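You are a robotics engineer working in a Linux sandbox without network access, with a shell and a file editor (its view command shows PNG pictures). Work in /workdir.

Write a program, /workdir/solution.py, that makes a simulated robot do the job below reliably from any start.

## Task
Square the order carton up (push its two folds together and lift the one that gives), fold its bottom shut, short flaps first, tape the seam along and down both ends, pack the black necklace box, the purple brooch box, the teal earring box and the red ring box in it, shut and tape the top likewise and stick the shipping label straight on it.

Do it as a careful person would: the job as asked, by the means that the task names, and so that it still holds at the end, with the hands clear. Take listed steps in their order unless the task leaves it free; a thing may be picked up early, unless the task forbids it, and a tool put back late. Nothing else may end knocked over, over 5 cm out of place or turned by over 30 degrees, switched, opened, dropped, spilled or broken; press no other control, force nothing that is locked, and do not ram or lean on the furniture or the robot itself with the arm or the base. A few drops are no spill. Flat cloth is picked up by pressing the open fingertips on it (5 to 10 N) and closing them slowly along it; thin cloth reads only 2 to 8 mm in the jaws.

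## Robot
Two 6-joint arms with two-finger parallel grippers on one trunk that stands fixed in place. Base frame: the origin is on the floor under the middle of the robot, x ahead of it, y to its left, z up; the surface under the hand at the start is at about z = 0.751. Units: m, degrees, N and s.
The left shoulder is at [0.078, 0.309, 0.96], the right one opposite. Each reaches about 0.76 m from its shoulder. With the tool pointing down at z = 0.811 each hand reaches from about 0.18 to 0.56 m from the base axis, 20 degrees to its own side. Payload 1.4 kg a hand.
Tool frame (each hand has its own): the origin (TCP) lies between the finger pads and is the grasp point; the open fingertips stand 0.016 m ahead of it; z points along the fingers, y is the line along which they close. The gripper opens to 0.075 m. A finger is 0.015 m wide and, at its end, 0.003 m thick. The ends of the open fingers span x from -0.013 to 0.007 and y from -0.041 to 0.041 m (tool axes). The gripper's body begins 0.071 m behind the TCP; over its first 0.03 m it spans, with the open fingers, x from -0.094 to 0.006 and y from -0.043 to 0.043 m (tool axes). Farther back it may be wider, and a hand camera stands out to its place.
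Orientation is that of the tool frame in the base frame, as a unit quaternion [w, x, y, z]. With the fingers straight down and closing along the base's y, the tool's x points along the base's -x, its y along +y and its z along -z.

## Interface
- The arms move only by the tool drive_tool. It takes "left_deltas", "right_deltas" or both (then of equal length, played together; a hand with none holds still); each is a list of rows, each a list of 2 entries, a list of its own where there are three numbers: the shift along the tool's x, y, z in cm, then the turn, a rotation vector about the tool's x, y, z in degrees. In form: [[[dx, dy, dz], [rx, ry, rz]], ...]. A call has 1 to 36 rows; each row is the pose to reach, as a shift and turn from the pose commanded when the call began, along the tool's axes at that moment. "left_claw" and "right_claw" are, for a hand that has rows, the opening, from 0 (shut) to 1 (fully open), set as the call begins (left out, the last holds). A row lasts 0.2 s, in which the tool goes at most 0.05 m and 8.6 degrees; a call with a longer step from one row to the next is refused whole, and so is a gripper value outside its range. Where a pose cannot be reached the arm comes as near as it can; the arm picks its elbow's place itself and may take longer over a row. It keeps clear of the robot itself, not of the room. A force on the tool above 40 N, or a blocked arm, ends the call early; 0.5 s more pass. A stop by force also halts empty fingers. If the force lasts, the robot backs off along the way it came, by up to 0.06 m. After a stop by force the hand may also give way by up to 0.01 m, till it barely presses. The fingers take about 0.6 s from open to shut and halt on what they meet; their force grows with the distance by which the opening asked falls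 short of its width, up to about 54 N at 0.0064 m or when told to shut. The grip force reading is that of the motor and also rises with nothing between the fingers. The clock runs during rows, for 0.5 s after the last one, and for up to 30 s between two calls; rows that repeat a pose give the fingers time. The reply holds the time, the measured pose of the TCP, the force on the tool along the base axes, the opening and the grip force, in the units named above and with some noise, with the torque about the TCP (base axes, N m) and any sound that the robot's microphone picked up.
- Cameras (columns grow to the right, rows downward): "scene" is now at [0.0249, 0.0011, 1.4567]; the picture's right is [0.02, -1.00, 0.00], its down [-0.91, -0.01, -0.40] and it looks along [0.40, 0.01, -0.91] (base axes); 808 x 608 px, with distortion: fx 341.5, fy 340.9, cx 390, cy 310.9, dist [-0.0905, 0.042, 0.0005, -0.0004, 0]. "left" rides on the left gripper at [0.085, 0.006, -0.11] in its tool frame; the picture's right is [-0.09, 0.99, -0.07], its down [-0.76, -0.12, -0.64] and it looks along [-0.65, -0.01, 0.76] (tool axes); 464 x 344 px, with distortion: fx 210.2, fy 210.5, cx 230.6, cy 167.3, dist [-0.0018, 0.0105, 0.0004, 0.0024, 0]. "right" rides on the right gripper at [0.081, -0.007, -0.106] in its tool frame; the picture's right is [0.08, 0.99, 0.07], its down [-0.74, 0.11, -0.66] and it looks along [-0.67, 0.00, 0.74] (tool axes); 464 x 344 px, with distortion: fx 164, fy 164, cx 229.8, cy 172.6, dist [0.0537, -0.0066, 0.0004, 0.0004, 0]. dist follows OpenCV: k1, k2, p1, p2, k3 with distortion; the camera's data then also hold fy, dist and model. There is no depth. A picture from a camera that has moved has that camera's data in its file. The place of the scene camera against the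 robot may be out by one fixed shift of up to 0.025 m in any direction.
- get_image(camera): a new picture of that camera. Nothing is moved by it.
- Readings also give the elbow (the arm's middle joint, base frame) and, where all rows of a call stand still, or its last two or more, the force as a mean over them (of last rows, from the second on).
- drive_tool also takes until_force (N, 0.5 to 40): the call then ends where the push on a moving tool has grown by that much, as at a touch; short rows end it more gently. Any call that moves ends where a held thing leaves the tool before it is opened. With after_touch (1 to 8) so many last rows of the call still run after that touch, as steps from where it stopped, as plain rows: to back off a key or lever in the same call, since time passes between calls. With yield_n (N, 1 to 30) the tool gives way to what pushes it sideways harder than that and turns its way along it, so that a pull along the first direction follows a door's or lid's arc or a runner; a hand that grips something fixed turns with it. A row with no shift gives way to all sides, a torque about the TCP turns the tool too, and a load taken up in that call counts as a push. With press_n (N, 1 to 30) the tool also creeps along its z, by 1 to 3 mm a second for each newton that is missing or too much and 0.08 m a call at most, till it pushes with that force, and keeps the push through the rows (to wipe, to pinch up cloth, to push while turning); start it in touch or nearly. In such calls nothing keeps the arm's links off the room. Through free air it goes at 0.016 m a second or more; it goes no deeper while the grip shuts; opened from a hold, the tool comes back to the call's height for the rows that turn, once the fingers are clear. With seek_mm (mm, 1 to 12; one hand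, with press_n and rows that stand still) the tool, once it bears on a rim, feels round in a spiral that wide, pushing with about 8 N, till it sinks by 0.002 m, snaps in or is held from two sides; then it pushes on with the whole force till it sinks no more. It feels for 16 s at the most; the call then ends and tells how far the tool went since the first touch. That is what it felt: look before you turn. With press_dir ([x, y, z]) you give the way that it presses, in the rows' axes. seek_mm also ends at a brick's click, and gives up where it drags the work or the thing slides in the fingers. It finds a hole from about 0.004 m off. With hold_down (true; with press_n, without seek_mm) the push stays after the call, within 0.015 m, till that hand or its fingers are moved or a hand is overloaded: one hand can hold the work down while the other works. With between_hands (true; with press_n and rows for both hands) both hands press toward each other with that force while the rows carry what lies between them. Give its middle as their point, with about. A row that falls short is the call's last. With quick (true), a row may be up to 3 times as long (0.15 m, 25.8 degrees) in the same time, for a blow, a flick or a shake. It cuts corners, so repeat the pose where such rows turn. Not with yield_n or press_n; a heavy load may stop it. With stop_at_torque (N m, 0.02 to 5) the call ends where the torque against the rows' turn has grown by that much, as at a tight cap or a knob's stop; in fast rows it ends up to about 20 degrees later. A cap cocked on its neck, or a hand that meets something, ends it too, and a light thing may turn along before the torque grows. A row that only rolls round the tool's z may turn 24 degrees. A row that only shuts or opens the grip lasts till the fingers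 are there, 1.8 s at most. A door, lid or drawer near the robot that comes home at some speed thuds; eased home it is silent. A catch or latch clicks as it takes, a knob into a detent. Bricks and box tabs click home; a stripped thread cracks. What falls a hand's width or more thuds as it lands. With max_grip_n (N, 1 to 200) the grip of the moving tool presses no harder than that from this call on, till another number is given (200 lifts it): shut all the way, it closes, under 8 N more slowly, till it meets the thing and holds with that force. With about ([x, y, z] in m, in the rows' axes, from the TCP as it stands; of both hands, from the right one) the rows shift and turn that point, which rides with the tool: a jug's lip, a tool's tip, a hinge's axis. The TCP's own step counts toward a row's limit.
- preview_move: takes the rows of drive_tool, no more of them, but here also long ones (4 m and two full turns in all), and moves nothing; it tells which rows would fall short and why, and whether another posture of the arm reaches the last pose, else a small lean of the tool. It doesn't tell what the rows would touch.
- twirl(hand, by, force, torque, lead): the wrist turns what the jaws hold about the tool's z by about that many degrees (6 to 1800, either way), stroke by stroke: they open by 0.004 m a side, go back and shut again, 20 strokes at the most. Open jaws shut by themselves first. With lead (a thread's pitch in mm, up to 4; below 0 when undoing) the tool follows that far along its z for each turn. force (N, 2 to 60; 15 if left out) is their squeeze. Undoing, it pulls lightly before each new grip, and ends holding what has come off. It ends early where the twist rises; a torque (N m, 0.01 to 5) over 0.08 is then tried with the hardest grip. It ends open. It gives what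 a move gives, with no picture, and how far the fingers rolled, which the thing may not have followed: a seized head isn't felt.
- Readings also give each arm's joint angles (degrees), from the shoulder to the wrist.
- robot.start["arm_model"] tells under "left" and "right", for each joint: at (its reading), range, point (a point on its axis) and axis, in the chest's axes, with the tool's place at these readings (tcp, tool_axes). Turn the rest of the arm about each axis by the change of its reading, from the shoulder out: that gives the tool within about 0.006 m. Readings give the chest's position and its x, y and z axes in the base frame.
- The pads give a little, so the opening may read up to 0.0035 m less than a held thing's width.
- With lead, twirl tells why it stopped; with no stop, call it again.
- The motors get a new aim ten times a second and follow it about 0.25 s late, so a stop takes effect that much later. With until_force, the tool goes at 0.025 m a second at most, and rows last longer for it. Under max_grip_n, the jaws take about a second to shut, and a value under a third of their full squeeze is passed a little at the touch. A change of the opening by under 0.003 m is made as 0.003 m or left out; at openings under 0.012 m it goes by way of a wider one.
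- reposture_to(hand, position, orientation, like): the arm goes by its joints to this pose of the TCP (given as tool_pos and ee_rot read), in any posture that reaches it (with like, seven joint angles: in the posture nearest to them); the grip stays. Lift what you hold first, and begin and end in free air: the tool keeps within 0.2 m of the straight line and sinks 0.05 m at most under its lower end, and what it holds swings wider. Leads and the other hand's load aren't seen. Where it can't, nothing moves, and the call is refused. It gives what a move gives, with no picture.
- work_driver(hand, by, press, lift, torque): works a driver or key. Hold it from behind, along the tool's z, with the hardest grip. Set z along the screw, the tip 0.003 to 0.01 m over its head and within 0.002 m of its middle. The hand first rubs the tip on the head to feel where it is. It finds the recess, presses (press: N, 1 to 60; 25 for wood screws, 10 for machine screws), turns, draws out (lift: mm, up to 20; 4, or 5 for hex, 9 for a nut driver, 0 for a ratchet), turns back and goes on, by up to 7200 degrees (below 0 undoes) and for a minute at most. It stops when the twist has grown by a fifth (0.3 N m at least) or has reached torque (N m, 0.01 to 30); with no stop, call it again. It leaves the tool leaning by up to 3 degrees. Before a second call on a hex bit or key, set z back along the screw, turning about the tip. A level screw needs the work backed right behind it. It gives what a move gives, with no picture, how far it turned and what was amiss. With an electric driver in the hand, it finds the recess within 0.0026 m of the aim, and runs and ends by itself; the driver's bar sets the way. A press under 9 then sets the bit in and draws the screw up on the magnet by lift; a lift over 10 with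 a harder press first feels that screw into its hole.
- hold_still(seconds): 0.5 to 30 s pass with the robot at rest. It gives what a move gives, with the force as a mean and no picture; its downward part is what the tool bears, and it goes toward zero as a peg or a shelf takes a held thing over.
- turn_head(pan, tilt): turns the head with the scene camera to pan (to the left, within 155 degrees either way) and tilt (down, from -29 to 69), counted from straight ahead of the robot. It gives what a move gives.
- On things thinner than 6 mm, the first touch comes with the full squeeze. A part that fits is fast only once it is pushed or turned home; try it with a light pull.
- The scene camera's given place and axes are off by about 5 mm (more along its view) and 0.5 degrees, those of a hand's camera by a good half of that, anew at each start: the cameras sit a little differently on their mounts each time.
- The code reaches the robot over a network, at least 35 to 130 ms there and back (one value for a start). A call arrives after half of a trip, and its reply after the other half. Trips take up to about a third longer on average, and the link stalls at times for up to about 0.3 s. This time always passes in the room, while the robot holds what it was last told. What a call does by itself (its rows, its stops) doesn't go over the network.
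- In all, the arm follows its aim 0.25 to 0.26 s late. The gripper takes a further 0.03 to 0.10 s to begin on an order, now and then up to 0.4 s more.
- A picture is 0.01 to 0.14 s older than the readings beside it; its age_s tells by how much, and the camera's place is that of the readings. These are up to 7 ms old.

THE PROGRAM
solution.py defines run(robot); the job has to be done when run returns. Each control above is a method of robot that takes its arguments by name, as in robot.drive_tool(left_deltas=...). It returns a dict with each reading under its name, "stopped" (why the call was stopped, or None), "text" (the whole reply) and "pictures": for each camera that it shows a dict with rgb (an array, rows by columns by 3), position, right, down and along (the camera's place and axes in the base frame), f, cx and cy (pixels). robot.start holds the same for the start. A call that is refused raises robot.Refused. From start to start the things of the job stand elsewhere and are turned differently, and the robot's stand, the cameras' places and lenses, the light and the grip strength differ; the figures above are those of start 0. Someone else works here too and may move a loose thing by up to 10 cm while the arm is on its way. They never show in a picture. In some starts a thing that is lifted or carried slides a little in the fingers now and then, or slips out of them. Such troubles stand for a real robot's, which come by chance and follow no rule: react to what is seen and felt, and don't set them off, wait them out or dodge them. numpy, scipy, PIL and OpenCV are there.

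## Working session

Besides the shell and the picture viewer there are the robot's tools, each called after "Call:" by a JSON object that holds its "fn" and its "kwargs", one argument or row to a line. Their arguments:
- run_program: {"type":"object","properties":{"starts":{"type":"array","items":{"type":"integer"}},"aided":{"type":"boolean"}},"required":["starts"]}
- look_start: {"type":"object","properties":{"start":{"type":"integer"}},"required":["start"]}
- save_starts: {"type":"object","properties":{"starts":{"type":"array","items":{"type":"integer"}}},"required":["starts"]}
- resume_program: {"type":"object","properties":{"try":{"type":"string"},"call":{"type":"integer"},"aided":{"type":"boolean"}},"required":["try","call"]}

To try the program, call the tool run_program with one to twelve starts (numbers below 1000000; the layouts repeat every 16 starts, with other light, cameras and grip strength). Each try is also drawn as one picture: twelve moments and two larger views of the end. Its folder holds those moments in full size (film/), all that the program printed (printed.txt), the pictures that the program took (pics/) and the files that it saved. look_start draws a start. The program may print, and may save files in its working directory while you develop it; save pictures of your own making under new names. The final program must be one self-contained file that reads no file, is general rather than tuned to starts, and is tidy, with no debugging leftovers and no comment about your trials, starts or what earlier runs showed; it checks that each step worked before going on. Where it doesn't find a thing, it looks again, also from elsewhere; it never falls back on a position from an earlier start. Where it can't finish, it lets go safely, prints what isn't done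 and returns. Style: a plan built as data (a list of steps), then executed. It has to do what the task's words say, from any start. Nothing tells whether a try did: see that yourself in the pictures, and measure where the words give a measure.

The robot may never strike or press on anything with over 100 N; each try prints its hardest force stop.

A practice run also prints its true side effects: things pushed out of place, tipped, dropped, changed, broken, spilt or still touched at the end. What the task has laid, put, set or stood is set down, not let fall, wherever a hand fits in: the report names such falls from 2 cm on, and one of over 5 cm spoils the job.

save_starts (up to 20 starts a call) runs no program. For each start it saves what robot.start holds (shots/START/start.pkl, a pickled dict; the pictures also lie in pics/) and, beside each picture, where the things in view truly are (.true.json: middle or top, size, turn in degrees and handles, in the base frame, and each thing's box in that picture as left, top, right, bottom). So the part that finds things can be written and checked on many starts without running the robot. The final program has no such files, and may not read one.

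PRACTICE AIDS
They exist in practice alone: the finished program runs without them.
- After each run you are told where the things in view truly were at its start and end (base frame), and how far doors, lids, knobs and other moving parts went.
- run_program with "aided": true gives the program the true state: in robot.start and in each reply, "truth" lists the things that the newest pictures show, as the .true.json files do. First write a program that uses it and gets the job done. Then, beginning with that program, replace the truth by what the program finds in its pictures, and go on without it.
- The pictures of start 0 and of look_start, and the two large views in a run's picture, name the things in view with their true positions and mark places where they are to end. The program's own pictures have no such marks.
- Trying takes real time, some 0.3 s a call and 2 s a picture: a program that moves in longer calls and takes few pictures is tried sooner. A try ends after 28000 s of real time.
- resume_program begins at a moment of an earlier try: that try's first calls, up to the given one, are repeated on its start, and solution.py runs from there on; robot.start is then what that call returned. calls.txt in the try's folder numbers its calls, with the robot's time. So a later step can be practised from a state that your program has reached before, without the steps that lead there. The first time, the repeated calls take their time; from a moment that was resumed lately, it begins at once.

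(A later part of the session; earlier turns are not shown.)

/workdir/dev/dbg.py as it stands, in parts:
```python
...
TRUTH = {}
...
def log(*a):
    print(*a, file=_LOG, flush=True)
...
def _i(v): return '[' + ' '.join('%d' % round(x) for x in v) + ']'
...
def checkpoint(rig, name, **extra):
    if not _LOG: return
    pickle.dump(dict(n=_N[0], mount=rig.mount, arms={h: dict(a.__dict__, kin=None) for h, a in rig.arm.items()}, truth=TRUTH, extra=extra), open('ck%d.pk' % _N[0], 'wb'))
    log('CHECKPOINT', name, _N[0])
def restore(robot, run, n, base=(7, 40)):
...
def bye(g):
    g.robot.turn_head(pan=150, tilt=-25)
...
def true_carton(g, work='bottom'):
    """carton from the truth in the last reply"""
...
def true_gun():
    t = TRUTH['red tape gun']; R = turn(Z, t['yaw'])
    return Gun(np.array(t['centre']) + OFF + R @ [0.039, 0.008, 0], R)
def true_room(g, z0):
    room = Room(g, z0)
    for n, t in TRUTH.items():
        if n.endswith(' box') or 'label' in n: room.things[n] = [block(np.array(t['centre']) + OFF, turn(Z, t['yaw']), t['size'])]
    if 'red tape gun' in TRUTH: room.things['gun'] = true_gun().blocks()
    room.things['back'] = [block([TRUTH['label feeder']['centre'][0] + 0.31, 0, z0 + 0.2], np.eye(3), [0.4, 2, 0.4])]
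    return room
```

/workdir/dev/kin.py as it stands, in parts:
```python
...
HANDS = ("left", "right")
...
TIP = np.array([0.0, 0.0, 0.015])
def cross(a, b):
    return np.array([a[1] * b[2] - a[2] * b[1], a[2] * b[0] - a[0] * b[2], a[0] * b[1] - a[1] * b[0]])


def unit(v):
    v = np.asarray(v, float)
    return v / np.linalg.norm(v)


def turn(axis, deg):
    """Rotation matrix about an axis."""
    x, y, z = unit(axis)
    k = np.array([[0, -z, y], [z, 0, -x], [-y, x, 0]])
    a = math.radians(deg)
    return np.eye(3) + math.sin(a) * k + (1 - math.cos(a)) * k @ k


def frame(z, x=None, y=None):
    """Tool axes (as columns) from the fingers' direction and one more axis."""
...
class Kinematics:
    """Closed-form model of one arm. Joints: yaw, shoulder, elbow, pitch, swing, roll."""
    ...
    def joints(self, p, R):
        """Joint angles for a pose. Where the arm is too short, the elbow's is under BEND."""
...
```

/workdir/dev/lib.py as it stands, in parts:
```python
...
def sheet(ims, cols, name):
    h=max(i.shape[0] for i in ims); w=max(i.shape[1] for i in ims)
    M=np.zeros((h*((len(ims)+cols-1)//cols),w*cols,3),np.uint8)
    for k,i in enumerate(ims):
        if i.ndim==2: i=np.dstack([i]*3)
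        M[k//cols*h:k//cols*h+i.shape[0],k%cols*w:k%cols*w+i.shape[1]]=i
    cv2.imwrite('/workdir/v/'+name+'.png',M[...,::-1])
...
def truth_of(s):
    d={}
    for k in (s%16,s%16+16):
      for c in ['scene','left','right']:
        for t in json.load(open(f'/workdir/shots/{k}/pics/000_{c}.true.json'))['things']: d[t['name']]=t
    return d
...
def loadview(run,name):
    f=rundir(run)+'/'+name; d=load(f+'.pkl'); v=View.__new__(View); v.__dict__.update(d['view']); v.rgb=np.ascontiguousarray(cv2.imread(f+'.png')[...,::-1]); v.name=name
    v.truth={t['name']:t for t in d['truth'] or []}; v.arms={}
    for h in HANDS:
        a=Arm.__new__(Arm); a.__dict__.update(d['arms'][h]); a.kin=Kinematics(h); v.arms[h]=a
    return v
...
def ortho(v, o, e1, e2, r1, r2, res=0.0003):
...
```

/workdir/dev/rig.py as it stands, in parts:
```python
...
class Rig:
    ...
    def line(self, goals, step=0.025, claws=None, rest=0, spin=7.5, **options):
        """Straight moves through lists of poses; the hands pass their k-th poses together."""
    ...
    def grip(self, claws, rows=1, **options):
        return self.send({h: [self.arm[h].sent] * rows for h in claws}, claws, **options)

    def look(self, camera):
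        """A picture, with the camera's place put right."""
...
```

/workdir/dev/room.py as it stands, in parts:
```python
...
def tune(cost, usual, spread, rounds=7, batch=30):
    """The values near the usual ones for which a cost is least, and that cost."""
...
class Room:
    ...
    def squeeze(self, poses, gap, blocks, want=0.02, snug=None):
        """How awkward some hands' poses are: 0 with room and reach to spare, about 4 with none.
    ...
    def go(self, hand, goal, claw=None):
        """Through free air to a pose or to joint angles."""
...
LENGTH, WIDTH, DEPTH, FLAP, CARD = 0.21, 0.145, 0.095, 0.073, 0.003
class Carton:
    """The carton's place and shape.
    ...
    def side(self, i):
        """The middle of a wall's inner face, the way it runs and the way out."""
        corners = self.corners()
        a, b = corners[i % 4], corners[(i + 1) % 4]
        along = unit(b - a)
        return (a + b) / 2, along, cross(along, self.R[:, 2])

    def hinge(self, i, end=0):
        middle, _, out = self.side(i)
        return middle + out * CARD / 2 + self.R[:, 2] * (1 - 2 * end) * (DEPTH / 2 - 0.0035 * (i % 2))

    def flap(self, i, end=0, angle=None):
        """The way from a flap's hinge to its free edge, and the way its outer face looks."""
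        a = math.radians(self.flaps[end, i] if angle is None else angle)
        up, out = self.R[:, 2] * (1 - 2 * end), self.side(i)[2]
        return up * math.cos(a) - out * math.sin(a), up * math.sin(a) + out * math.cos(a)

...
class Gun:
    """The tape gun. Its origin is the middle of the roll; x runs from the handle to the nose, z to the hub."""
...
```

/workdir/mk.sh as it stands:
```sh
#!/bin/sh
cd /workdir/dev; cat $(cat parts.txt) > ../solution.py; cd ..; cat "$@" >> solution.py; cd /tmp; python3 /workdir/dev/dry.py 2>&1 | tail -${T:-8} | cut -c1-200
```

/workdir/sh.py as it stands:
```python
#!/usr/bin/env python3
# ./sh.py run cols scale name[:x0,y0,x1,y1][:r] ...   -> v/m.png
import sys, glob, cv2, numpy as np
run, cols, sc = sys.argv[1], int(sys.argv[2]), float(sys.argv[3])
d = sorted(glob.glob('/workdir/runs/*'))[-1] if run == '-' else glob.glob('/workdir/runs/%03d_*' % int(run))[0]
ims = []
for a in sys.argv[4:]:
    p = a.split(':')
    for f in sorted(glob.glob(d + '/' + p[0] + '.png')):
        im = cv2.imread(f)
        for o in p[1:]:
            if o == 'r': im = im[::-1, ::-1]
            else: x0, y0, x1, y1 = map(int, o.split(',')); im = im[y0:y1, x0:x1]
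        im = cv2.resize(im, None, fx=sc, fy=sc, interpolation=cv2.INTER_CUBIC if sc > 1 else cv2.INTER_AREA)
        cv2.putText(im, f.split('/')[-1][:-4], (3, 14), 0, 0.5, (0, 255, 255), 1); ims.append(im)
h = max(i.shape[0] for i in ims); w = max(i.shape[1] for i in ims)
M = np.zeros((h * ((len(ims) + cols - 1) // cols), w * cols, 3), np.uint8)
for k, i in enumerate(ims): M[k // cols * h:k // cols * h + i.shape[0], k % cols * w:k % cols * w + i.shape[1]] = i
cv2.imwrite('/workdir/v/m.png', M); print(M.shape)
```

Call:
{"fn": "resume_program", "kwargs": {
  "try": "020_start3",
  "call": 63,
  "aided": true
}}

```text
start 3: the program ran to its end; ended at 97 s after 12 calls; force stops 0; side effects: order carton left bottom is still touched; order carton front bottom is still touched; picture: runs/022_start3/film.png
truly, at the start (base frame, m): order carton middle [0.466, -0.13, 0.746], turned -87.0 degrees; black necklace box middle [0.392, 0.201, 0.759], turned -120.0 degrees; order carton inside top [0.424, -0.132, 0.82], turned -87.0 degrees; purple brooch box middle [0.351, 0.082, 0.761], turned -90.0 degrees; teal earring box middle [0.457, 0.096, 0.76], turned -101.0 degrees; red ring box middle [0.498, 0.204, 0.765], turned -83.0 degrees; shipping label middle [0.595, 0.101, 0.82], turned -95.0 degrees; order carton left bottom flap middle [0.384, -0.101, 0.752], turned to 0.0 degrees (shut 90.0, open 0.0); order carton front bottom flap middle [0.382, -0.133, 0.746], turned to 0.0 degrees (shut 90.0, open 0.0); order carton left wall middle [0.465, -0.097, 0.752], turned to 2.0 degrees (shut 90.0, open 0.0); order carton back bottom flap middle [0.389, -0.278, 0.755], turned to 0.0 degrees (shut 90.0, open 0.0); order carton back wall middle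 [0.473, -0.274, 0.755], turned to 178.0 degrees (shut 90.0, open 0.0); order carton left top flap middle [0.545, -0.093, 0.752], turned to 0.0 degrees (shut 90.0, open 0.0); order carton front top flap middle [0.55, -0.126, 0.746], turned to 0.0 degrees (shut 90.0, open 0.0); order carton back top flap middle [0.557, -0.271, 0.755], turned to 0.0 degrees (shut 90.0, open 0.0); label feeder middle [0.621, 0.098, 0.782], turned -95.0 degrees
truly, at the end (base frame, m): order carton left bottom flap middle [0.308, -0.027, 0.947], turned to 0.4 degrees (shut 90.0, open 0.0); order carton right bottom flap middle [0.412, -0.21, 0.947], turned to -0.3 degrees (shut 90.0, open 0.0); order carton back bottom flap middle [0.407, -0.174, 0.951], turned to 1.0 degrees (shut 90.0, open 0.0); order carton right wall middle [0.417, -0.207, 0.866], turned to 9.7 degrees (shut 90.0, open 0.0); order carton back wall middle [0.414, -0.17, 0.867], turned to 170.3 degrees (shut 90.0, open 0.0); order carton right top flap middle [0.423, -0.204, 0.786], turned to 0.2 degrees (shut 90.0, open 0.0); order carton back top flap middle [0.419, -0.167, 0.783], turned to 0.4 degrees (shut 90.0, open 0.0); red tape gun middle [0.552, -0.458, 0.774], turned 28.0 degrees; leaflet middle [0.878, -0.311, 0.939], turned -88.0 degrees
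truly, parts that move: order carton left bottom flap turns from 90 (shut) to 0 (open) degrees: 0 at the start, 0 to 1.5 on the way, 0.4 at the end; order carton front bottom flap turns from 90 (shut) to 0 (open) degrees: 0 at the start, 0 to 0.3 on the way, 0.3 at the end; order carton left wall turns from 90 (shut) to 0 (open) degrees: 2 at the start, 2 to 37.8 on the way, 9.6 at the end; order carton back bottom flap turns from 90 (shut) to 0 (open) degrees: 0 at the start, -0.4 to 3.3 on the way, 1 at the end; order carton back wall turns from 90 (shut) to 0 (open) degrees: 178 at the start, 142.2 to 178 on the way, 170.3 at the end; order carton left top flap turns from 90 (shut) to 0 (open) degrees: 0 at the start, -0.6 to 0 on the way, -0.6 at the end; order carton front top flap turns from 90 (shut) to 0 (open) degrees: 0 at the start, 0 to 1.4 on the way, 0.4 at the end; order carton back top flap turns from 90 (shut) to 0 (open) degrees: 0 at the start, 0 to 0.4 on the way, 0.4 at the end
```

```bash
cd /workdir && ./lg 30; ./sh.py - 3 0.8 '0*s:100,50,700,500'
```

```text
/workdir/runs/022_start3/
PIC 065s C[0.362,-0.204,0.865] y-44 t90 ftf=1.4 kbf=1 ltf=-1 lw=38 rbf=-1.4 rtf=1.3
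left (np.float64(0.0), -1, [array([ 0., 50.,  0.]), array([ 0., 50.,  0.]), array([ 0., 65.,  0.])])
right (np.float64(0.0), 1, [array([ -6.271, -29.326,  -1.582]), array([ -2.171,  -1.565, -12.133]), array([ -6.91 ,  14.525, -14.049])])
[0.0, 0.0, 0.0, 0.0, 0.0, 0.0, 0.0, 0.0, 0.0]
#66 t=81 l[251 -111 963] e[-2 0 0] f[-1 -2 2] g26.0  C[0.359,-0.207,0.865] y-42 t90 gun[0.552,-0.458,0.774] y28 t0
#67 t=84 r[597 -299 972] e[2 1 6] f[0 2 0] g26.0  
#68 t=85 l[295 -135 962] e[-6 2 -1] f[-2 6 -1] g25.7 r[553 -278 966] e[6 -4 -1] f[9 0 2] g26.0  C[0.347,-0.195,0.869] y-39 t93 kbf=0 lbf=1.5 lw=26 rbf=1.6 rtf=1
PIC 069s kw=154 label[0.592,0.126,0.82] y-123 t0 rw=26
#70 t=88 l[330 -76 959] e[-3 3 -4] f[-3 4 -1] g25.7 r[482 -298 968] e[5 -5 0] f[6 -1 1] g25.7  C[0.369,-0.126,0.864] y-60 t80 ftf=0 kbf=1.5 kw=164 lbf=1 rbf=-1 rtf=0 rw=16
#71 t=90 l[364 -121 961] e[0 2 2] f[-2 3 2] g25.5 r[451 -256 966] e[4 -6 -2] f[0 -1 -1] g26.0  C[0.37,-0.117,0.864] y-59 t81 kbf=1 kw=172 lbf=0 rbf=0 rw=8
PIC 072s lw=8
#73 t=93 l[335 -80 963] e[1 -1 1] f[-2 2 -4] g25.7 r[476 -292 968] e[0 1 0] f[0 -1 0] g25.7  C[0.341,-0.084,0.865] y-60 t83 lw=9
#74 t=94 l[315 -53 964] e[1 -2 1] f[3 -5 2] g25.7 r[496 -321 966] e[0 0 -2] f[-6 2 -2] g25.7  C[0.318,-0.061,0.865] y-60 t86 lw=10
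PIC 075s kw=170 rw=10
CHECKPOINT square 75
(720, 1440, 3)
```

View /workdir/v/m.png

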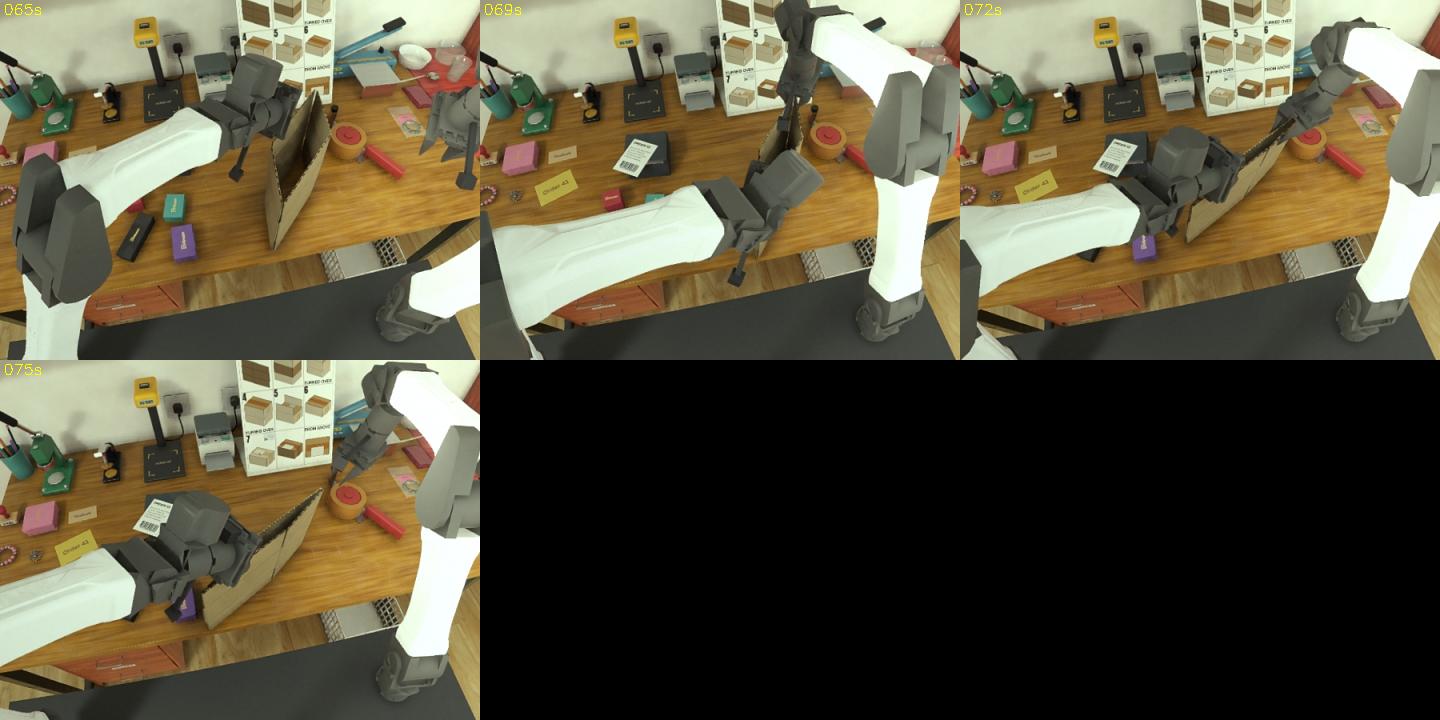

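```bash
cd /workdir
cat > dev/exp17.py <<'E'

def bearing(v): return math.degrees(math.atan2(v[1], v[0]))
def set_walls(g, room, c, top, place, yaw):
    def state(th, ang, p): return Carton([*p[:2], c.p[2]], turn(Z, ang - th), th, c.flaps)
    def pose(m, h, x, back=0):
        i = 3 if h == 'left' else 1; d = m.side(1)[1]
        R = turn(cross(d, Z), x[0]) @ frame(-Z, x=-d)
        return m.hinge(i) + (FLAP - 0.012 + back) * Z + d * x[1], R
    blocks = room.blocks(['carton'])
    ang0 = bearing(c.R[:, 0]) + c.skew
    K = [[c.skew, ang0, *c.p[:2]], [90, yaw + 90, *place], [top, yaw + 90, *place]]
    keys = [state(k[0], k[1], k[2:]) for k in K]
    plan = {}
    for h in HANDS:
        r = [tune(lambda x: room.squeeze({h: pose(m, h, x)}, 0.003, blocks) + room.squeeze({h: pose(m, h, x, 0.04)}, 0.05, blocks), [20, 0], [15, 0.0], 3, 10) for m in keys]
        plan[h] = [x for x, _ in r]; log(h, r)
    def at(s, back=0):
        f = lambda vals: np.array([np.interp(s, [0, 1, 2], v) for v in np.array(vals).T])
        th, ang, px, py = f(K)
        return {h: pose(state(th, ang, [px, py]), h, f(plan[h]), back) for h in HANDS}
    log([round(room.squeeze(at(s), 0.003, blocks), 1) for s in np.linspace(0, 2, 9)])
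    for h in HANDS: room.go(h, at(0, 0.045)[h], 0.55)
    def sweep(ss, up):
        ps = [at(s, up) for s in ss]; g.line({h: [p[h] for p in ps] for h in HANDS}, step=0.02)
    sweep([0], 0); g.grip({h: 0 for h in HANDS}); g.look('scene'); sweep(np.linspace(0., 1, 8), 0.012); sweep(np.linspace(1.1, 2, 8), 0.012); g.look('scene'); sweep(np.linspace(2, 1, 8), 0.012)
    sweep([1], 0); g.grip({h: 0.3 for h in HANDS})
    g.line(at(1, 0.04))
def short_flaps(g, room, c):
    def at(a, r=0.055, out=0):
        P = {}
        for h, i in (('left', 3), ('right', 1)):
            d = c.side(1)[1]; run, face = c.flap(i, 0, a); n = c.side(i)[2]
            R = turn(cross(Z, n), np.interp(a, [90, 140], [14, 3])) @ turn(cross(d, Z), np.interp(a, [0, 140], [20, 12])) @ frame(-Z, x=-d)
            P[h] = c.hinge(i) + r * run + (0.003 + out) * face - 0.012 * d - R @ TIP, R
        return P
    def sweep(angles):
        ps = [at(a) for a in angles]; g.line({h: [p[h] for p in ps] for h in HANDS}, step=0.02)
    g.line({h: [at(0, 0.09, 0.015)[h], at(0, 0.055, 0.015)[h]] for h in HANDS})
    for a in (30, 60, 90): sweep(np.linspace(a - 30, a, 4))
    g.look('scene')
    sweep(np.linspace(90, 10, 6)); sweep(np.linspace(10, 115, 8)); sweep(np.linspace(115, 30, 6)); sweep(np.linspace(30, 145, 10)); g.look('scene'); sweep(np.linspace(145, 50, 8))
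def run(robot):
    g, ex = restore(robot, 20, 63); z0 = ex['z0']; g.look('scene')
    room = true_room(g, z0); c = true_carton(g); room.things['carton'] = c.blocks()
    set_walls(g, room, c, 145, [0.41, -0.19], -90)
    g.look('scene'); checkpoint(g, 'square', z0=z0)
    c = true_carton(g)
    if abs(c.skew - 90) < 15: short_flaps(g, room, c)
    bye(g)
E
./mk.sh dev/exp17.py
```

```text
left [(array([36.262,  0.   ]), np.float64(0.03867277714497169)), (array([36.262,  0.   ]), np.float64(0.07231405870603966)), (array([52.414,  0.   ]), np.float64(18.942400890185326))]
right [(array([20.,  0.]), np.float64(0.0)), (array([20.,  0.]), np.float64(0.0)), (array([20.,  0.]), np.float64(0.0))]
[0.0, 0.0, 0.0, 0.0, 0.0, 0.0, 0.0, 0.0, np.float64(3.8)]
dry ok: 15 calls, 13 s
```

```bash
cd /workdir && sed -i 's/\[top, yaw + 90, \*place\]/[top, yaw + 100, *place]/; s/\[0.41, -0.19\], -90/[0.39, -0.18], -90/' dev/exp17.py && ./mk.sh dev/exp17.py
```

```text
left [(array([36.262,  0.   ]), np.float64(0.03867277714497169)), (array([31.528,  0.   ]), np.float64(0.0023436848462832713)), (array([52.699,  0.   ]), np.float64(3.968212151318097))]
right [(array([20.,  0.]), np.float64(0.0)), (array([20.,  0.]), np.float64(0.0)), (array([20.,  0.]), np.float64(0.0))]
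[0.0, 0.0, 0.0, 0.0, 0.0, 0.0, 0.0, 0.0, np.float64(3.6)]
dry ok: 15 calls, 13 s
```

Call:
{"fn": "resume_program", "kwargs": {
  "try": "020_start3",
  "call": 63,
  "aided": true
}}

```text
start 3: the program ran to its end; ended at 114 s after 26 calls; force stops 0; side effects: none; picture: runs/023_start3/film.png
truly, at the start (base frame, m): order carton middle [0.466, -0.13, 0.746], turned -87.0 degrees; black necklace box middle [0.392, 0.201, 0.759], turned -120.0 degrees; order carton inside top [0.424, -0.132, 0.82], turned -87.0 degrees; purple brooch box middle [0.351, 0.082, 0.761], turned -90.0 degrees; teal earring box middle [0.457, 0.096, 0.76], turned -101.0 degrees; red ring box middle [0.498, 0.204, 0.765], turned -83.0 degrees; shipping label middle [0.595, 0.101, 0.82], turned -95.0 degrees; order carton left bottom flap middle [0.384, -0.101, 0.752], turned to 0.0 degrees (shut 90.0, open 0.0); order carton front bottom flap middle [0.382, -0.133, 0.746], turned to 0.0 degrees (shut 90.0, open 0.0); order carton left wall middle [0.465, -0.097, 0.752], turned to 2.0 degrees (shut 90.0, open 0.0); order carton back bottom flap middle [0.389, -0.278, 0.755], turned to 0.0 degrees (shut 90.0, open 0.0); order carton back wall middle [0.473, -0.274, 0.755], turned to 178.0 degrees (shut 90.0, open 0.0); order carton left top flap middle [0.545, -0.093, 0.752], turned to 0.0 degrees (shut 90.0, open 0.0); order carton front top flap middle [0.55, -0.126, 0.746], turned to 0.0 degrees (shut 90.0, open 0.0); order carton back top flap middle [0.557, -0.271, 0.755], turned to 0.0 degrees (shut 90.0, open 0.0); label feeder middle [0.621, 0.098, 0.782], turned -95.0 degrees
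truly, at the end (base frame, m): order carton middle [0.302, -0.165, 0.865], turned -93.0 degrees; purple brooch box middle [0.351, 0.082, 0.761], turned -90.0 degrees; shipping label middle [0.592, 0.126, 0.82], turned -123.0 degrees; order carton left bottom flap middle [0.378, -0.101, 0.92], turned to 74.0 degrees (shut 90.0, open 0.0); order carton right bottom flap middle [0.374, -0.243, 0.918], turned to 76.8 degrees (shut 90.0, open 0.0); order carton front bottom flap middle [0.301, -0.165, 0.95], turned to -1.4 degrees (shut 90.0, open 0.0); order carton right wall middle [0.37, -0.279, 0.865], turned to 87.2 degrees (shut 90.0, open 0.0); order carton back bottom flap middle [0.451, -0.18, 0.95], turned to -1.5 degrees (shut 90.0, open 0.0); order carton back wall middle [0.45, -0.18, 0.865], turned to 92.8 degrees (shut 90.0, open 0.0); order carton right top flap middle [0.37, -0.278, 0.785], turned to 1.0 degrees (shut 90.0, open 0.0); order carton front top flap middle [0.302, -0.165, 0.781], turned to 0.4 degrees (shut 90.0, open 0.0); order carton back top flap middle [0.449, -0.18, 0.781], turned to 1.1 degrees (shut 90.0, open 0.0); red tape gun middle [0.552, -0.458, 0.774], turned 28.0 degrees; label feeder middle [0.621, 0.098, 0.782], turned -95.0 degrees
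truly, parts that move: order carton left bottom flap turns from 90 (shut) to 0 (open) degrees: 0 at the start, -3.2 to 142.5 on the way, 74 at the end; order carton front bottom flap turns from 90 (shut) to 0 (open) degrees: 0 at the start, -1.5 to 0.3 on the way, -1.4 at the end; order carton left wall turns from 90 (shut) to 0 (open) degrees: 2 at the start, 2 to 135 on the way, 87.2 at the end; order carton back bottom flap turns from 90 (shut) to 0 (open) degrees: 0 at the start, -2.3 to 3.3 on the way, -1.5 at the end; order carton back wall turns from 90 (shut) to 0 (open) degrees: 178 at the start, 45 to 178 on the way, 92.8 at the end; order carton left top flap turns from 90 (shut) to 0 (open) degrees: 0 at the start, -0.6 to 0 on the way, -0.6 at the end; order carton front top flap turns from 90 (shut) to 0 (open) degrees: 0 at the start, -0.8 to 1.4 on the way, 0.4 at the end; order carton back top flap turns from 90 (shut) to 0 (open) degrees: 0 at the start, 0 to 11.7 on the way, 1.1 at the end
```

```bash
cd /workdir && ./lg 34; ./sh.py - 3 0.8 '0*s:100,50,700,500'
```

```text
/workdir/runs/023_start3/
PIC 064s C[0.362,-0.204,0.865] y-44 t90 ftf=1.4 kbf=1 ltf=-1 lw=38 rbf=-1.4 rtf=1.3
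left [(array([44.211,  0.   ]), np.float64(0.0)), (array([33.912,  0.   ]), np.float64(0.0)), (array([52.414,  0.   ]), np.float64(16.830684260473017))]
right [(array([20.,  0.]), np.float64(0.0)), (array([20.,  0.]), np.float64(0.0)), (array([20.,  0.]), np.float64(0.0))]
[0.0, 0.0, 0.0, 0.0, 0.0, 0.0, 0.0, 0.0, np.float64(3.6)]
#65 t=80 l[355 -134 1009] e[-2 2 -4] f[-2 2 -2] g41.0  
#66 t=84 r[509 -287 1017] e[2 -1 4] f[0 0 2] g41.0  
#67 t=85 l[356 -136 969] e[-1 -1 1] f[1 -5 2] g41.0 r[507 -285 967] e[0 1 -1] f[11 0 4] g41.0  C[0.362,-0.205,0.865] y-44 t90
#68 t=86 l[356 -135 967] e[-1 1 -1] f[2 -7 2] g2.0 r[506 -284 966] e[-1 1 -2] f[2 0 0] g2.0  C[0.362,-0.203,0.866] y-44 t90 lw=37 rbf=0
PIC 069s gun[0.552,-0.458,0.774] y28 t0 label[0.592,0.126,0.82] y-123 t0
#70 t=88 l[393 -75 981] e[3 -1 1] f[-5 6 -4] g2.0 r[381 -288 974] e[-9 -2 -6] f[3 0 1] g2.0  C[0.307,-0.177,0.886] y-93 t96 lbf=-2.3 lw=92 rbf=3.0
#71 t=90 l[455 -97 970] e[-9 7 -10] f[-7 14 -5] g2.2 r[328 -262 982] e[12 -7 3] f[5 -1 2] g2.0  C[0.322,-0.189,0.877] y-127 t88 ftf=1.1 kbf=-2.3 lbf=6 lw=135 rbf=-1 rtf=1
PIC 072s 
#73 t=92 l[398 -73 983] e[8 0 4] f[6 -10 4] g2.0 r[376 -286 974] e[-14 1 -6] f[-6 -1 -3] g2.0  C[0.304,-0.175,0.888] y-96 t98 kbf=-1.4 ktf=1.1 lbf=-3.2 lw=96 rbf=3.3
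#74 t=93 l[396 -73 978] e[6 0 10] f[4 -4 3] g2.0 r[383 -286 970] e[-7 1 2] f[4 1 9] g2.0  C[0.31,-0.175,0.881] y-95 t96 ktf=12 lbf=-2.4 lw=94 rbf=2.4
#75 t=94 l[391 -75 973] e[1 -1 6] f[3 -5 3] g22.0 r[388 -286 967] e[-2 0 -1] f[1 0 3] g22.0  C[0.3,-0.168,0.865] y-92 t90 ftf=1.3 kbf=-1.3 ktf=0 lbf=-1 lw=88 rbf=1.3
#76 t=95 l[390 -73 1008] e[0 0 0] f[-2 3 -2] g22.0 r[390 -287 1006] e[0 0 -2] f[-4 -1 -4] g22.0  
PIC 077s 
CHECKPOINT square 77
#78 t=97 l[359 -44 974] e[0 0 -1] f[6 -8 3] g22.0 r[348 -300 976] e[1 -1 0] f[4 0 3] g22.0  
#79 t=98 l[358 -70 970] e[1 17 1] f[-6 10 -3] g21.7 r[351 -270 970] e[0 -14 1] f[-2 -6 3] g21.7  C[0.302,-0.164,0.865] y-92 t90 ftf=1 lbf=25 lw=86 rbf=26
#80 t=100 l[357 -93 952] e[1 15 2] f[-5 11 -1] g22.0 r[354 -247 950] e[1 -12 -1] f[0 -4 3] g22.0  lbf=58 lw=87 rbf=60
#81 t=101 l[358 -107 934] e[2 10 10] f[-1 6 6] g22.2 r[356 -236 932] e[2 -9 8] f[-1 -5 9] g22.2  C[0.304,-0.165,0.865] y-93 t90 fbf=-1.1 ftf=0 kbf=-1.5 lbf=80 rbf=82
PIC 082s 
#83 t=103 l[357 -69 973] e[0 0 -2] f[6 -8 4] g22.0 r[350 -274 973] e[0 1 -2] f[4 1 1] g22.0  C[0.303,-0.165,0.865] y-92 t90 lbf=40 lw=86 rbf=41
#84 t=105 l[360 -114 914] e[4 0 13] f[1 1 4] g22.0 r[356 -230 906] e[2 -1 5] f[0 -1 4] g22.0  C[0.304,-0.166,0.865] y-93 t90 fbf=-1.5 ftf=-1 lbf=111 lw=87 rbf=120
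#85 t=107 l[357 -88 969] e[0 -1 -1] f[4 -6 2] g22.0 r[352 -256 969] e[1 1 -1] f[1 1 -1] g22.0  C[0.303,-0.166,0.865] y-93 t90 ftf=0 lbf=57 rbf=61
#86 t=109 l[359 -109 888] e[1 -11 10] f[0 -2 4] g22.0 r[356 -238 882] e[2 7 4] f[-3 1 4] g22.0  C[0.304,-0.167,0.865] y-93 t90 lbf=142 rbf=147
PIC 087s ktf=1.4
#88 t=112 l[355 -103 957] e[-1 -1 -1] f[5 -7 2] g22.0 r[354 -242 958] e[1 0 0] f[3 1 -1] g22.0  C[0.302,-0.165,0.865] y-93 t90 fbf=-1.4 ktf=1.1 lbf=74 rbf=77
(720, 1440, 3)
```

View /workdir/v/m.png

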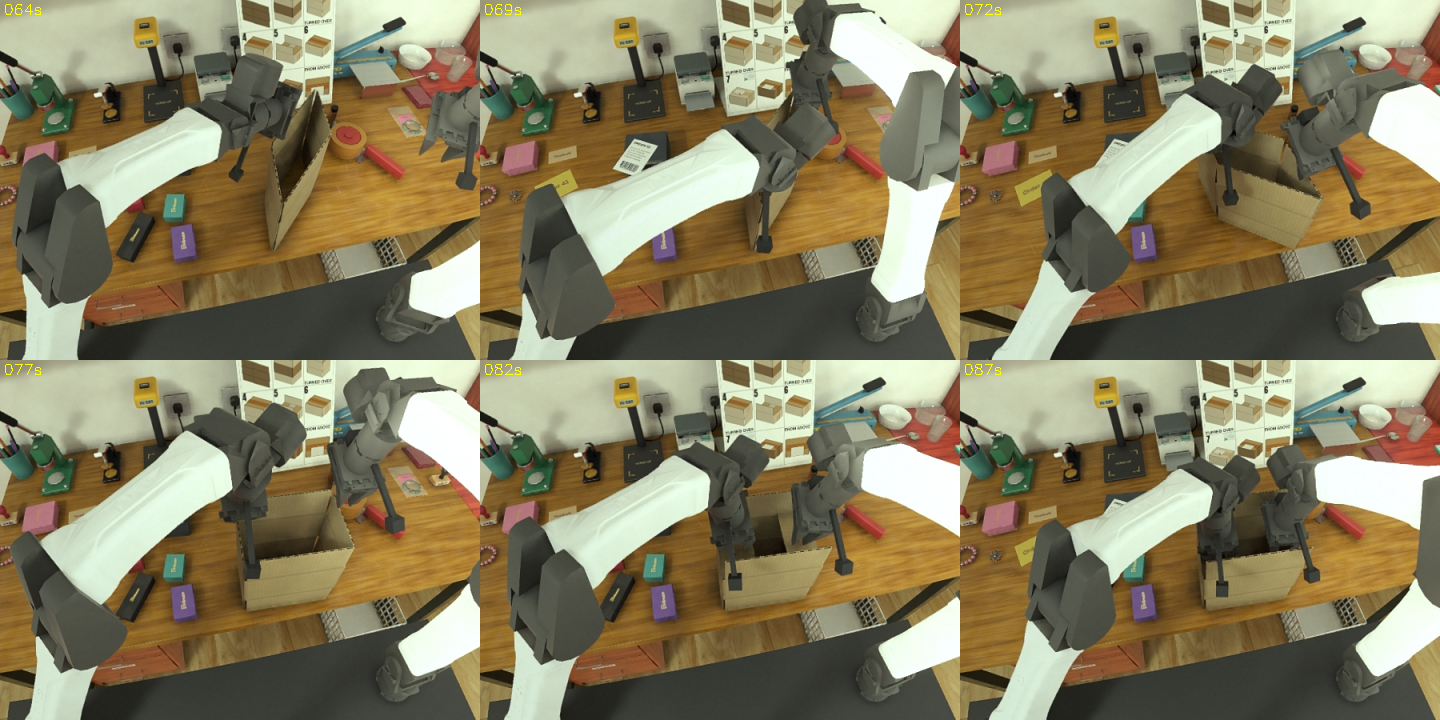

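```bash
cd /workdir
ls runs/016_start3/*.png | xargs -n1 basename | tr '\n' ' '; ls v; cat dev/exp10.py | head -30
```

```text
042r.png 044r.png 047r.png 051l.png 052s.png 054l.png 055s.png 057l.png 058s.png 060l.png 061s.png 063l.png 064s.png film.png a.png
b.png
c.png
m.png
m1.png
starts0.png
starts1.png
starts2.png
starts3.png

def run(robot):
    g, ex = restore(robot, 7, 40); z0 = ex['z0']
    L, Rr = g.arm['left'], g.arm['right']
    c = np.array([0.552, -0.458, 0.774]) + OFF; a = turn(Z, 28) @ X; b = np.cross(Z, a)
    g.swing({'right': vp(Rr, c + 0.21 * Z + 0.03 * a, c + 0.06 * a, 0.84)})
    g.look('right')
    h = c - 0.094 * a - 0.017 * b
    R = frame(-Z + 0.45 * a, x=-a)
    g.swing({'right': (h + 0.1 * Z, R)})
    g.look('right')
    g.line({'right': (h - 0.004 * Z, R)}, step=0.015); g.grip({'right': 0}, rows=3)
    g.look('right')
    g.line({'right': (h + 0.15 * Z, R)})
    checkpoint(g, 'gun lifted', z0=z0)
    R2 = turn(Z, 62) @ R
    g.swing({'right': (np.array([0.42, -0.25, 0.93]), R2)})
    RL = frame([0.35, -0.8, -0.45], x=-Z)
    g.swing({'left': (np.array([.39, .10, 0.98]), RL)})
    g.look('left'); g.look('scene')
    for yaw, t, p in ((30, 0, [0.33, -0.22, 0.93]), (62, 45, [0.45, -0.25, 0.95]), (62, 90, [0.48, -0.25, 0.97]), (95, 90, [0.56, -0.2, 0.97])):
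        g.swing({'right': (np.array(p), turn(Z, yaw - 62) @ turn(Y, -t) @ R2)})
        g.look('left'); g.look('scene')
    bye(g)
```

```bash
cd /workdir && ./sh.py 16 3 1.2 '042r:r' '054l:r' '057l:r' '060l:r' '063l:r' '051l:r'
```

```text
(826, 1671, 3)
```

View /workdir/v/m.png

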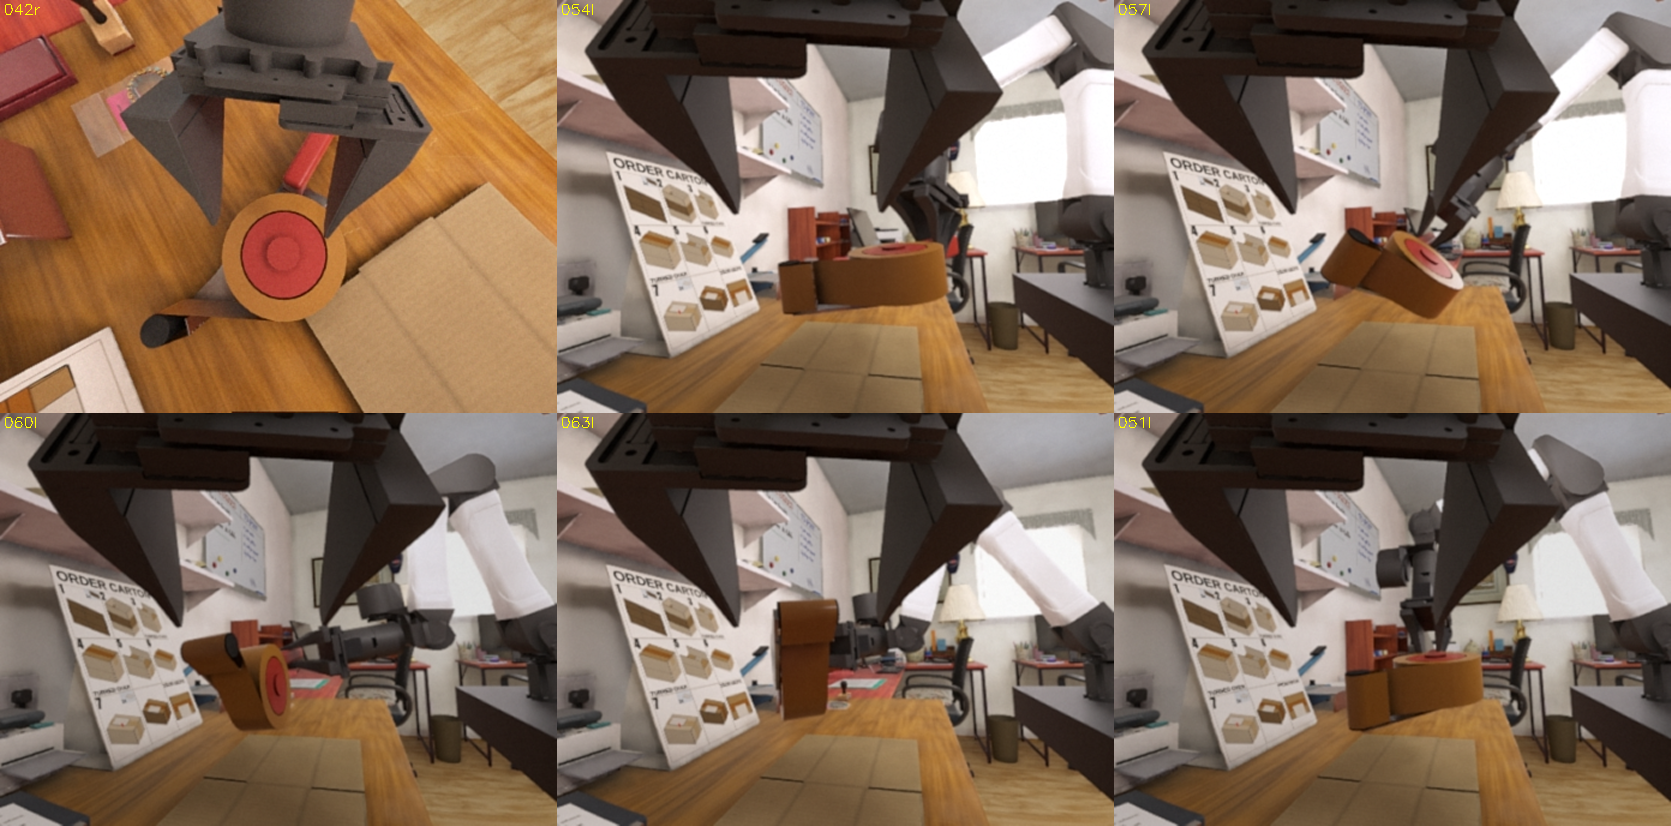

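```bash
cd /workdir && cat > /tmp/a.py <<'E'
import sys; sys.path.insert(0,'dev')
from lib import *
v=loadview(16,'042r'); TRUTH.update(v.truth); G=true_gun()
a,b=G.R[:,0],G.R[:,1]
ims=[ortho(v,G.p+dz*Z,a,b,(-0.08,0.14),(-0.09,0.07),0.0003) for dz in (0.025,-0.025)]
sheet(ims,2,'m')
print(TRUTH['red tape gun'])
E
python3 /tmp/a.py
```

```text
{'name': 'red tape gun', 'centre': [0.552, -0.458, 0.774], 'size': [0.307, 0.125, 0.058], 'yaw': 28.0, 'tilt': 0, 'foot_top_z': [0.745, 0.803], 'handles': [[0.478, -0.518, 0.774]]}
```

View /workdir/v/m.png

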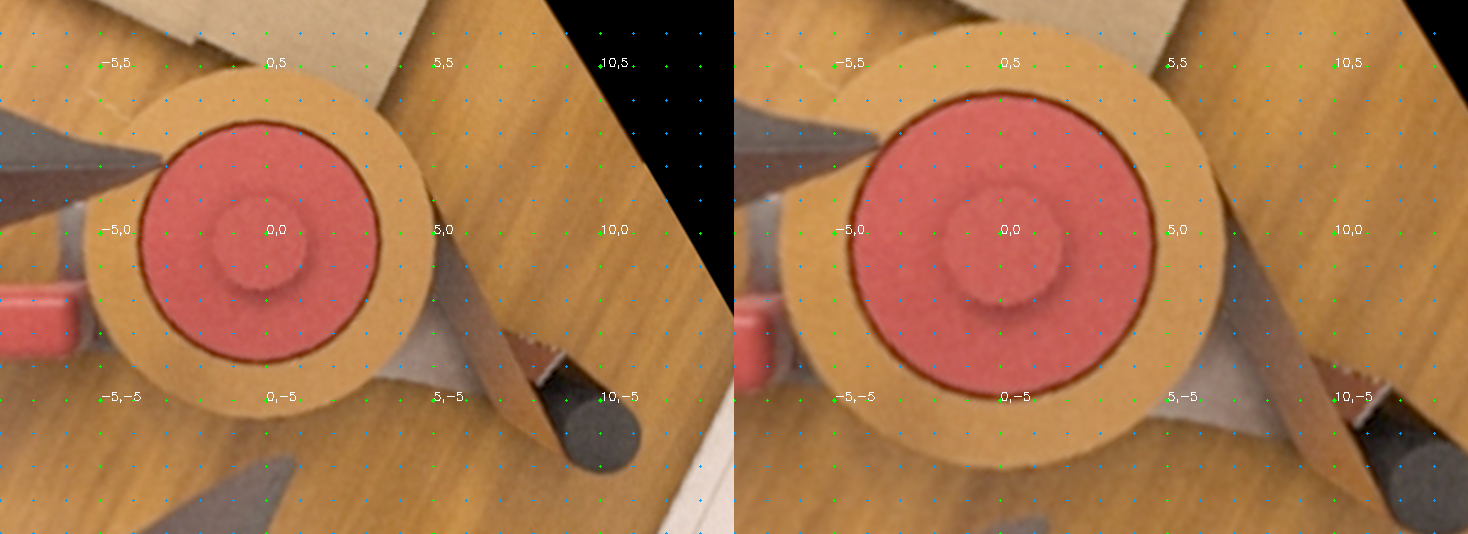

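```bash
cd /workdir && cat > /tmp/a.py <<'E'
import sys; sys.path.insert(0,'dev')
from lib import *
K=Kinematics('right')
def gunR(t,tilt):
    c=cross(Z,t); a=turn(c,-(tilt-45))@unit(-t-Z); return np.c_[a,cross(c,a),c]
print(gunR(X,60)[:,0])
for sgn in (-1,1):
  for p in (0,20,35):
    Rg=turn(Y,-p)@frame(-Z,x=sgn*X); off=np.array([-0.095,-0.025,0])-Gun.ROLLER
    for tb in (120,135,150,165):
        t=turn(Z,tb)@X; out=[]
        for s,z in ((-0.12,-0.03),(0,0.012),(0.12,-0.05)):
            R=gunR(t,45); P=np.array([0.42,-0.19,0.92])+s*t+z*Z+R@off
            out.append(_i(K.joints(P,R@Rg)) if 0 else str(np.round(K.joints(P,R@Rg)).astype(int)))
        print(sgn,p,tb,*out)
for s in range(16):
    TRUTH.update(truth_of(s)); G=true_gun(); o=[]
    for p in (0,20,35):
        o.append(np.round(K.joints(G.at([-0.095,-0.025,0]),G.R@turn(Y,-p)@frame(-Z,x=X))[3:]).astype(int))
    print(s,'red tape gun' in truth_of(s),G.at([-0.095,-0.025,0]),TRUTH['red tape gun']['yaw'],*o)
E
python3 /tmp/a.py
```

```text
[-0.5    0.    -0.866]
-1 0 120 [ -1  -3 159 -67  31 135] [ 30 -23 160 -47   0 135] [ 61   4 161 -75 -31 135]
-1 0 135 [ -7   5 152 -67  52 135] [ 16 -27 162 -45  29 135] [ 55 -12 175 -73 -10 135]
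-1 0 150 [-10  13 142 -65  70 135] [  2 -22 160 -47  58 135] [ 35 -39 183 -54  25 135]
-1 0 165 [-10  20 131 -61  85 135] [ -7 -13 154 -51  82 135] [  1 -40 183 -53  74 135]
-1 20 120 [  8 -23 155 -28   7 131] [ 42 -31 149 -12 -26 140] [ 70  -8 148 -27 -52 152]
-1 20 135 [ -2 -16 151 -28  31 125] [ 28 -41 153  -8   3 133] [ 69 -31 163 -24 -37 144]
-1 20 150 [ -7  -8 142 -22  51 115] [  9 -41 152  -3  36 123] [ 55 -65 171  -2  -9 135]
-1 20 165 [-10   2 129  -4  66  99] [ -7 -31 144  10  63 103] [  6 -77 168  22  52 115]
-1 35 120 [ 17 -27 147  -5 -12 135] [ 50 -26 134  14 -41 152] [ 73  -4 129  17 -59 177]
-1 35 135 [  6 -24 145  -7  12 124] [ 39 -39 142  13 -18 138] [ 76 -27 148   9 -50 161]
-1 35 150 [ -3 -17 140  -4  33 113] [ 19 -45 144  16  13 123] [ 71 -57 159  17 -33 146]
-1 35 165 [ -7  -7 130   6  49  98] [ -2 -39 140  24  45 103] [ 28 -81 160  36  19 120]
1 0 120 [ 14 -25 156 -41  16 -45] [ 47 -29 148 -29 -17 -45] [ 72  -4 147 -53 -42 -45]
1 0 135 [  3 -20 153 -43  42 -45] [ 35 -42 152 -21  10 -45] [ 74 -27 162 -45 -29 -45]
1 0 150 [ -5 -12 148 -46  65 -45] [ 15 -46 154 -17  45 -45] [ 65 -64 170 -17  -5 -45]
1 0 165 [ -9  -2 140 -47  84 -45] [ -4 -40 152 -22  79 -45] [ 17 -89 169   9  58 -45]
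1 20 120 [ 25 -25 142 -13  -9 -44] [ 54 -21 129   0 -37 -36] [ 74  -2 126  -9 -56 -25]
1 20 135 [ 15 -26 143 -12  15 -51] [ 48 -35 137   3 -17 -43] [ 79 -22 143 -11 -46 -32]
1 20 150 [  5 -23 140  -9  39 -58] [ 32 -46 141   9  13 -50] [ 80 -49 155   1 -33 -37]
1 20 165 [ -2 -15 132   2  60 -72] [  9 -46 139  20  50 -64] [ 62 -79 157  26  -1 -47]
1 35 120 [ 31 -18 129   5 -25 -39] [ 56 -10 111  25 -46 -23] [ 74   8 104  30 -59  -3]
1 35 135 [ 23 -22 132   4  -4 -49] [ 53 -25 123  20 -31 -35] [ 79 -12 125  19 -53 -15]
1 35 150 [ 14 -23 132   6  18 -59] [ 44 -38 130  22  -9 -47] [ 84 -36 141  19 -44 -25]
1 35 165 [  6 -19 129  12  38 -71] [ 24 -45 132  29  23 -61] [ 81 -63 148  33 -29 -36]
0 True [ 0.376 -0.53   0.778] 7.0 [ 36   0 132] [ 13  16 127] [ -5  30 125]
1 False [ 0.376 -0.53   0.778] 7.0 [ 36   0 132] [ 13  16 127] [ -5  30 125]
2 True [ 0.372 -0.636  0.782] 11.0 [ 48   0 117] [ 32  19 111] [ 21  33 109]
3 False [ 0.372 -0.636  0.782] 11.0 [ 48   0 117] [ 32  19 111] [ 21  33 109]
4 False [ 0.372 -0.636  0.782] 11.0 [ 48   0 117] [ 32  19 111] [ 21  33 109]
5 False [ 0.372 -0.636  0.782] 11.0 [ 48   0 117] [ 32  19 111] [ 21  33 109]
6 True [ 0.461 -0.547  0.783] 21.0 [ 50   0 123] [ 30  18 118] [ 16  32 117]
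7 False [ 0.461 -0.547  0.783] 21.0 [ 50   0 123] [ 30  18 118] [ 16  32 117]
8 False [ 0.461 -0.547  0.783] 21.0 [ 50   0 123] [ 30  18 118] [ 16  32 117]
9 False [ 0.461 -0.547  0.783] 21.0 [ 50   0 123] [ 30  18 118] [ 16  32 117]
10 False [ 0.461 -0.547  0.783] 21.0 [ 50   0 123] [ 30  18 118] [ 16  32 117]
11 False [ 0.461 -0.547  0.783] 21.0 [ 50   0 123] [ 30  18 118] [ 16  32 117]
12 False [ 0.461 -0.547  0.783] 21.0 [ 50   0 123] [ 30  18 118] [ 16  32 117]
13 False [ 0.461 -0.547  0.783] 21.0 [ 50   0 123] [ 30  18 118] [ 16  32 117]
14 False [ 0.461 -0.547  0.783] 21.0 [ 50   0 123] [ 30  18 118] [ 16  32 117]
15 False [ 0.461 -0.547  0.783] 21.0 [ 50   0 123] [ 30  18 118] [ 16  32 117]
```

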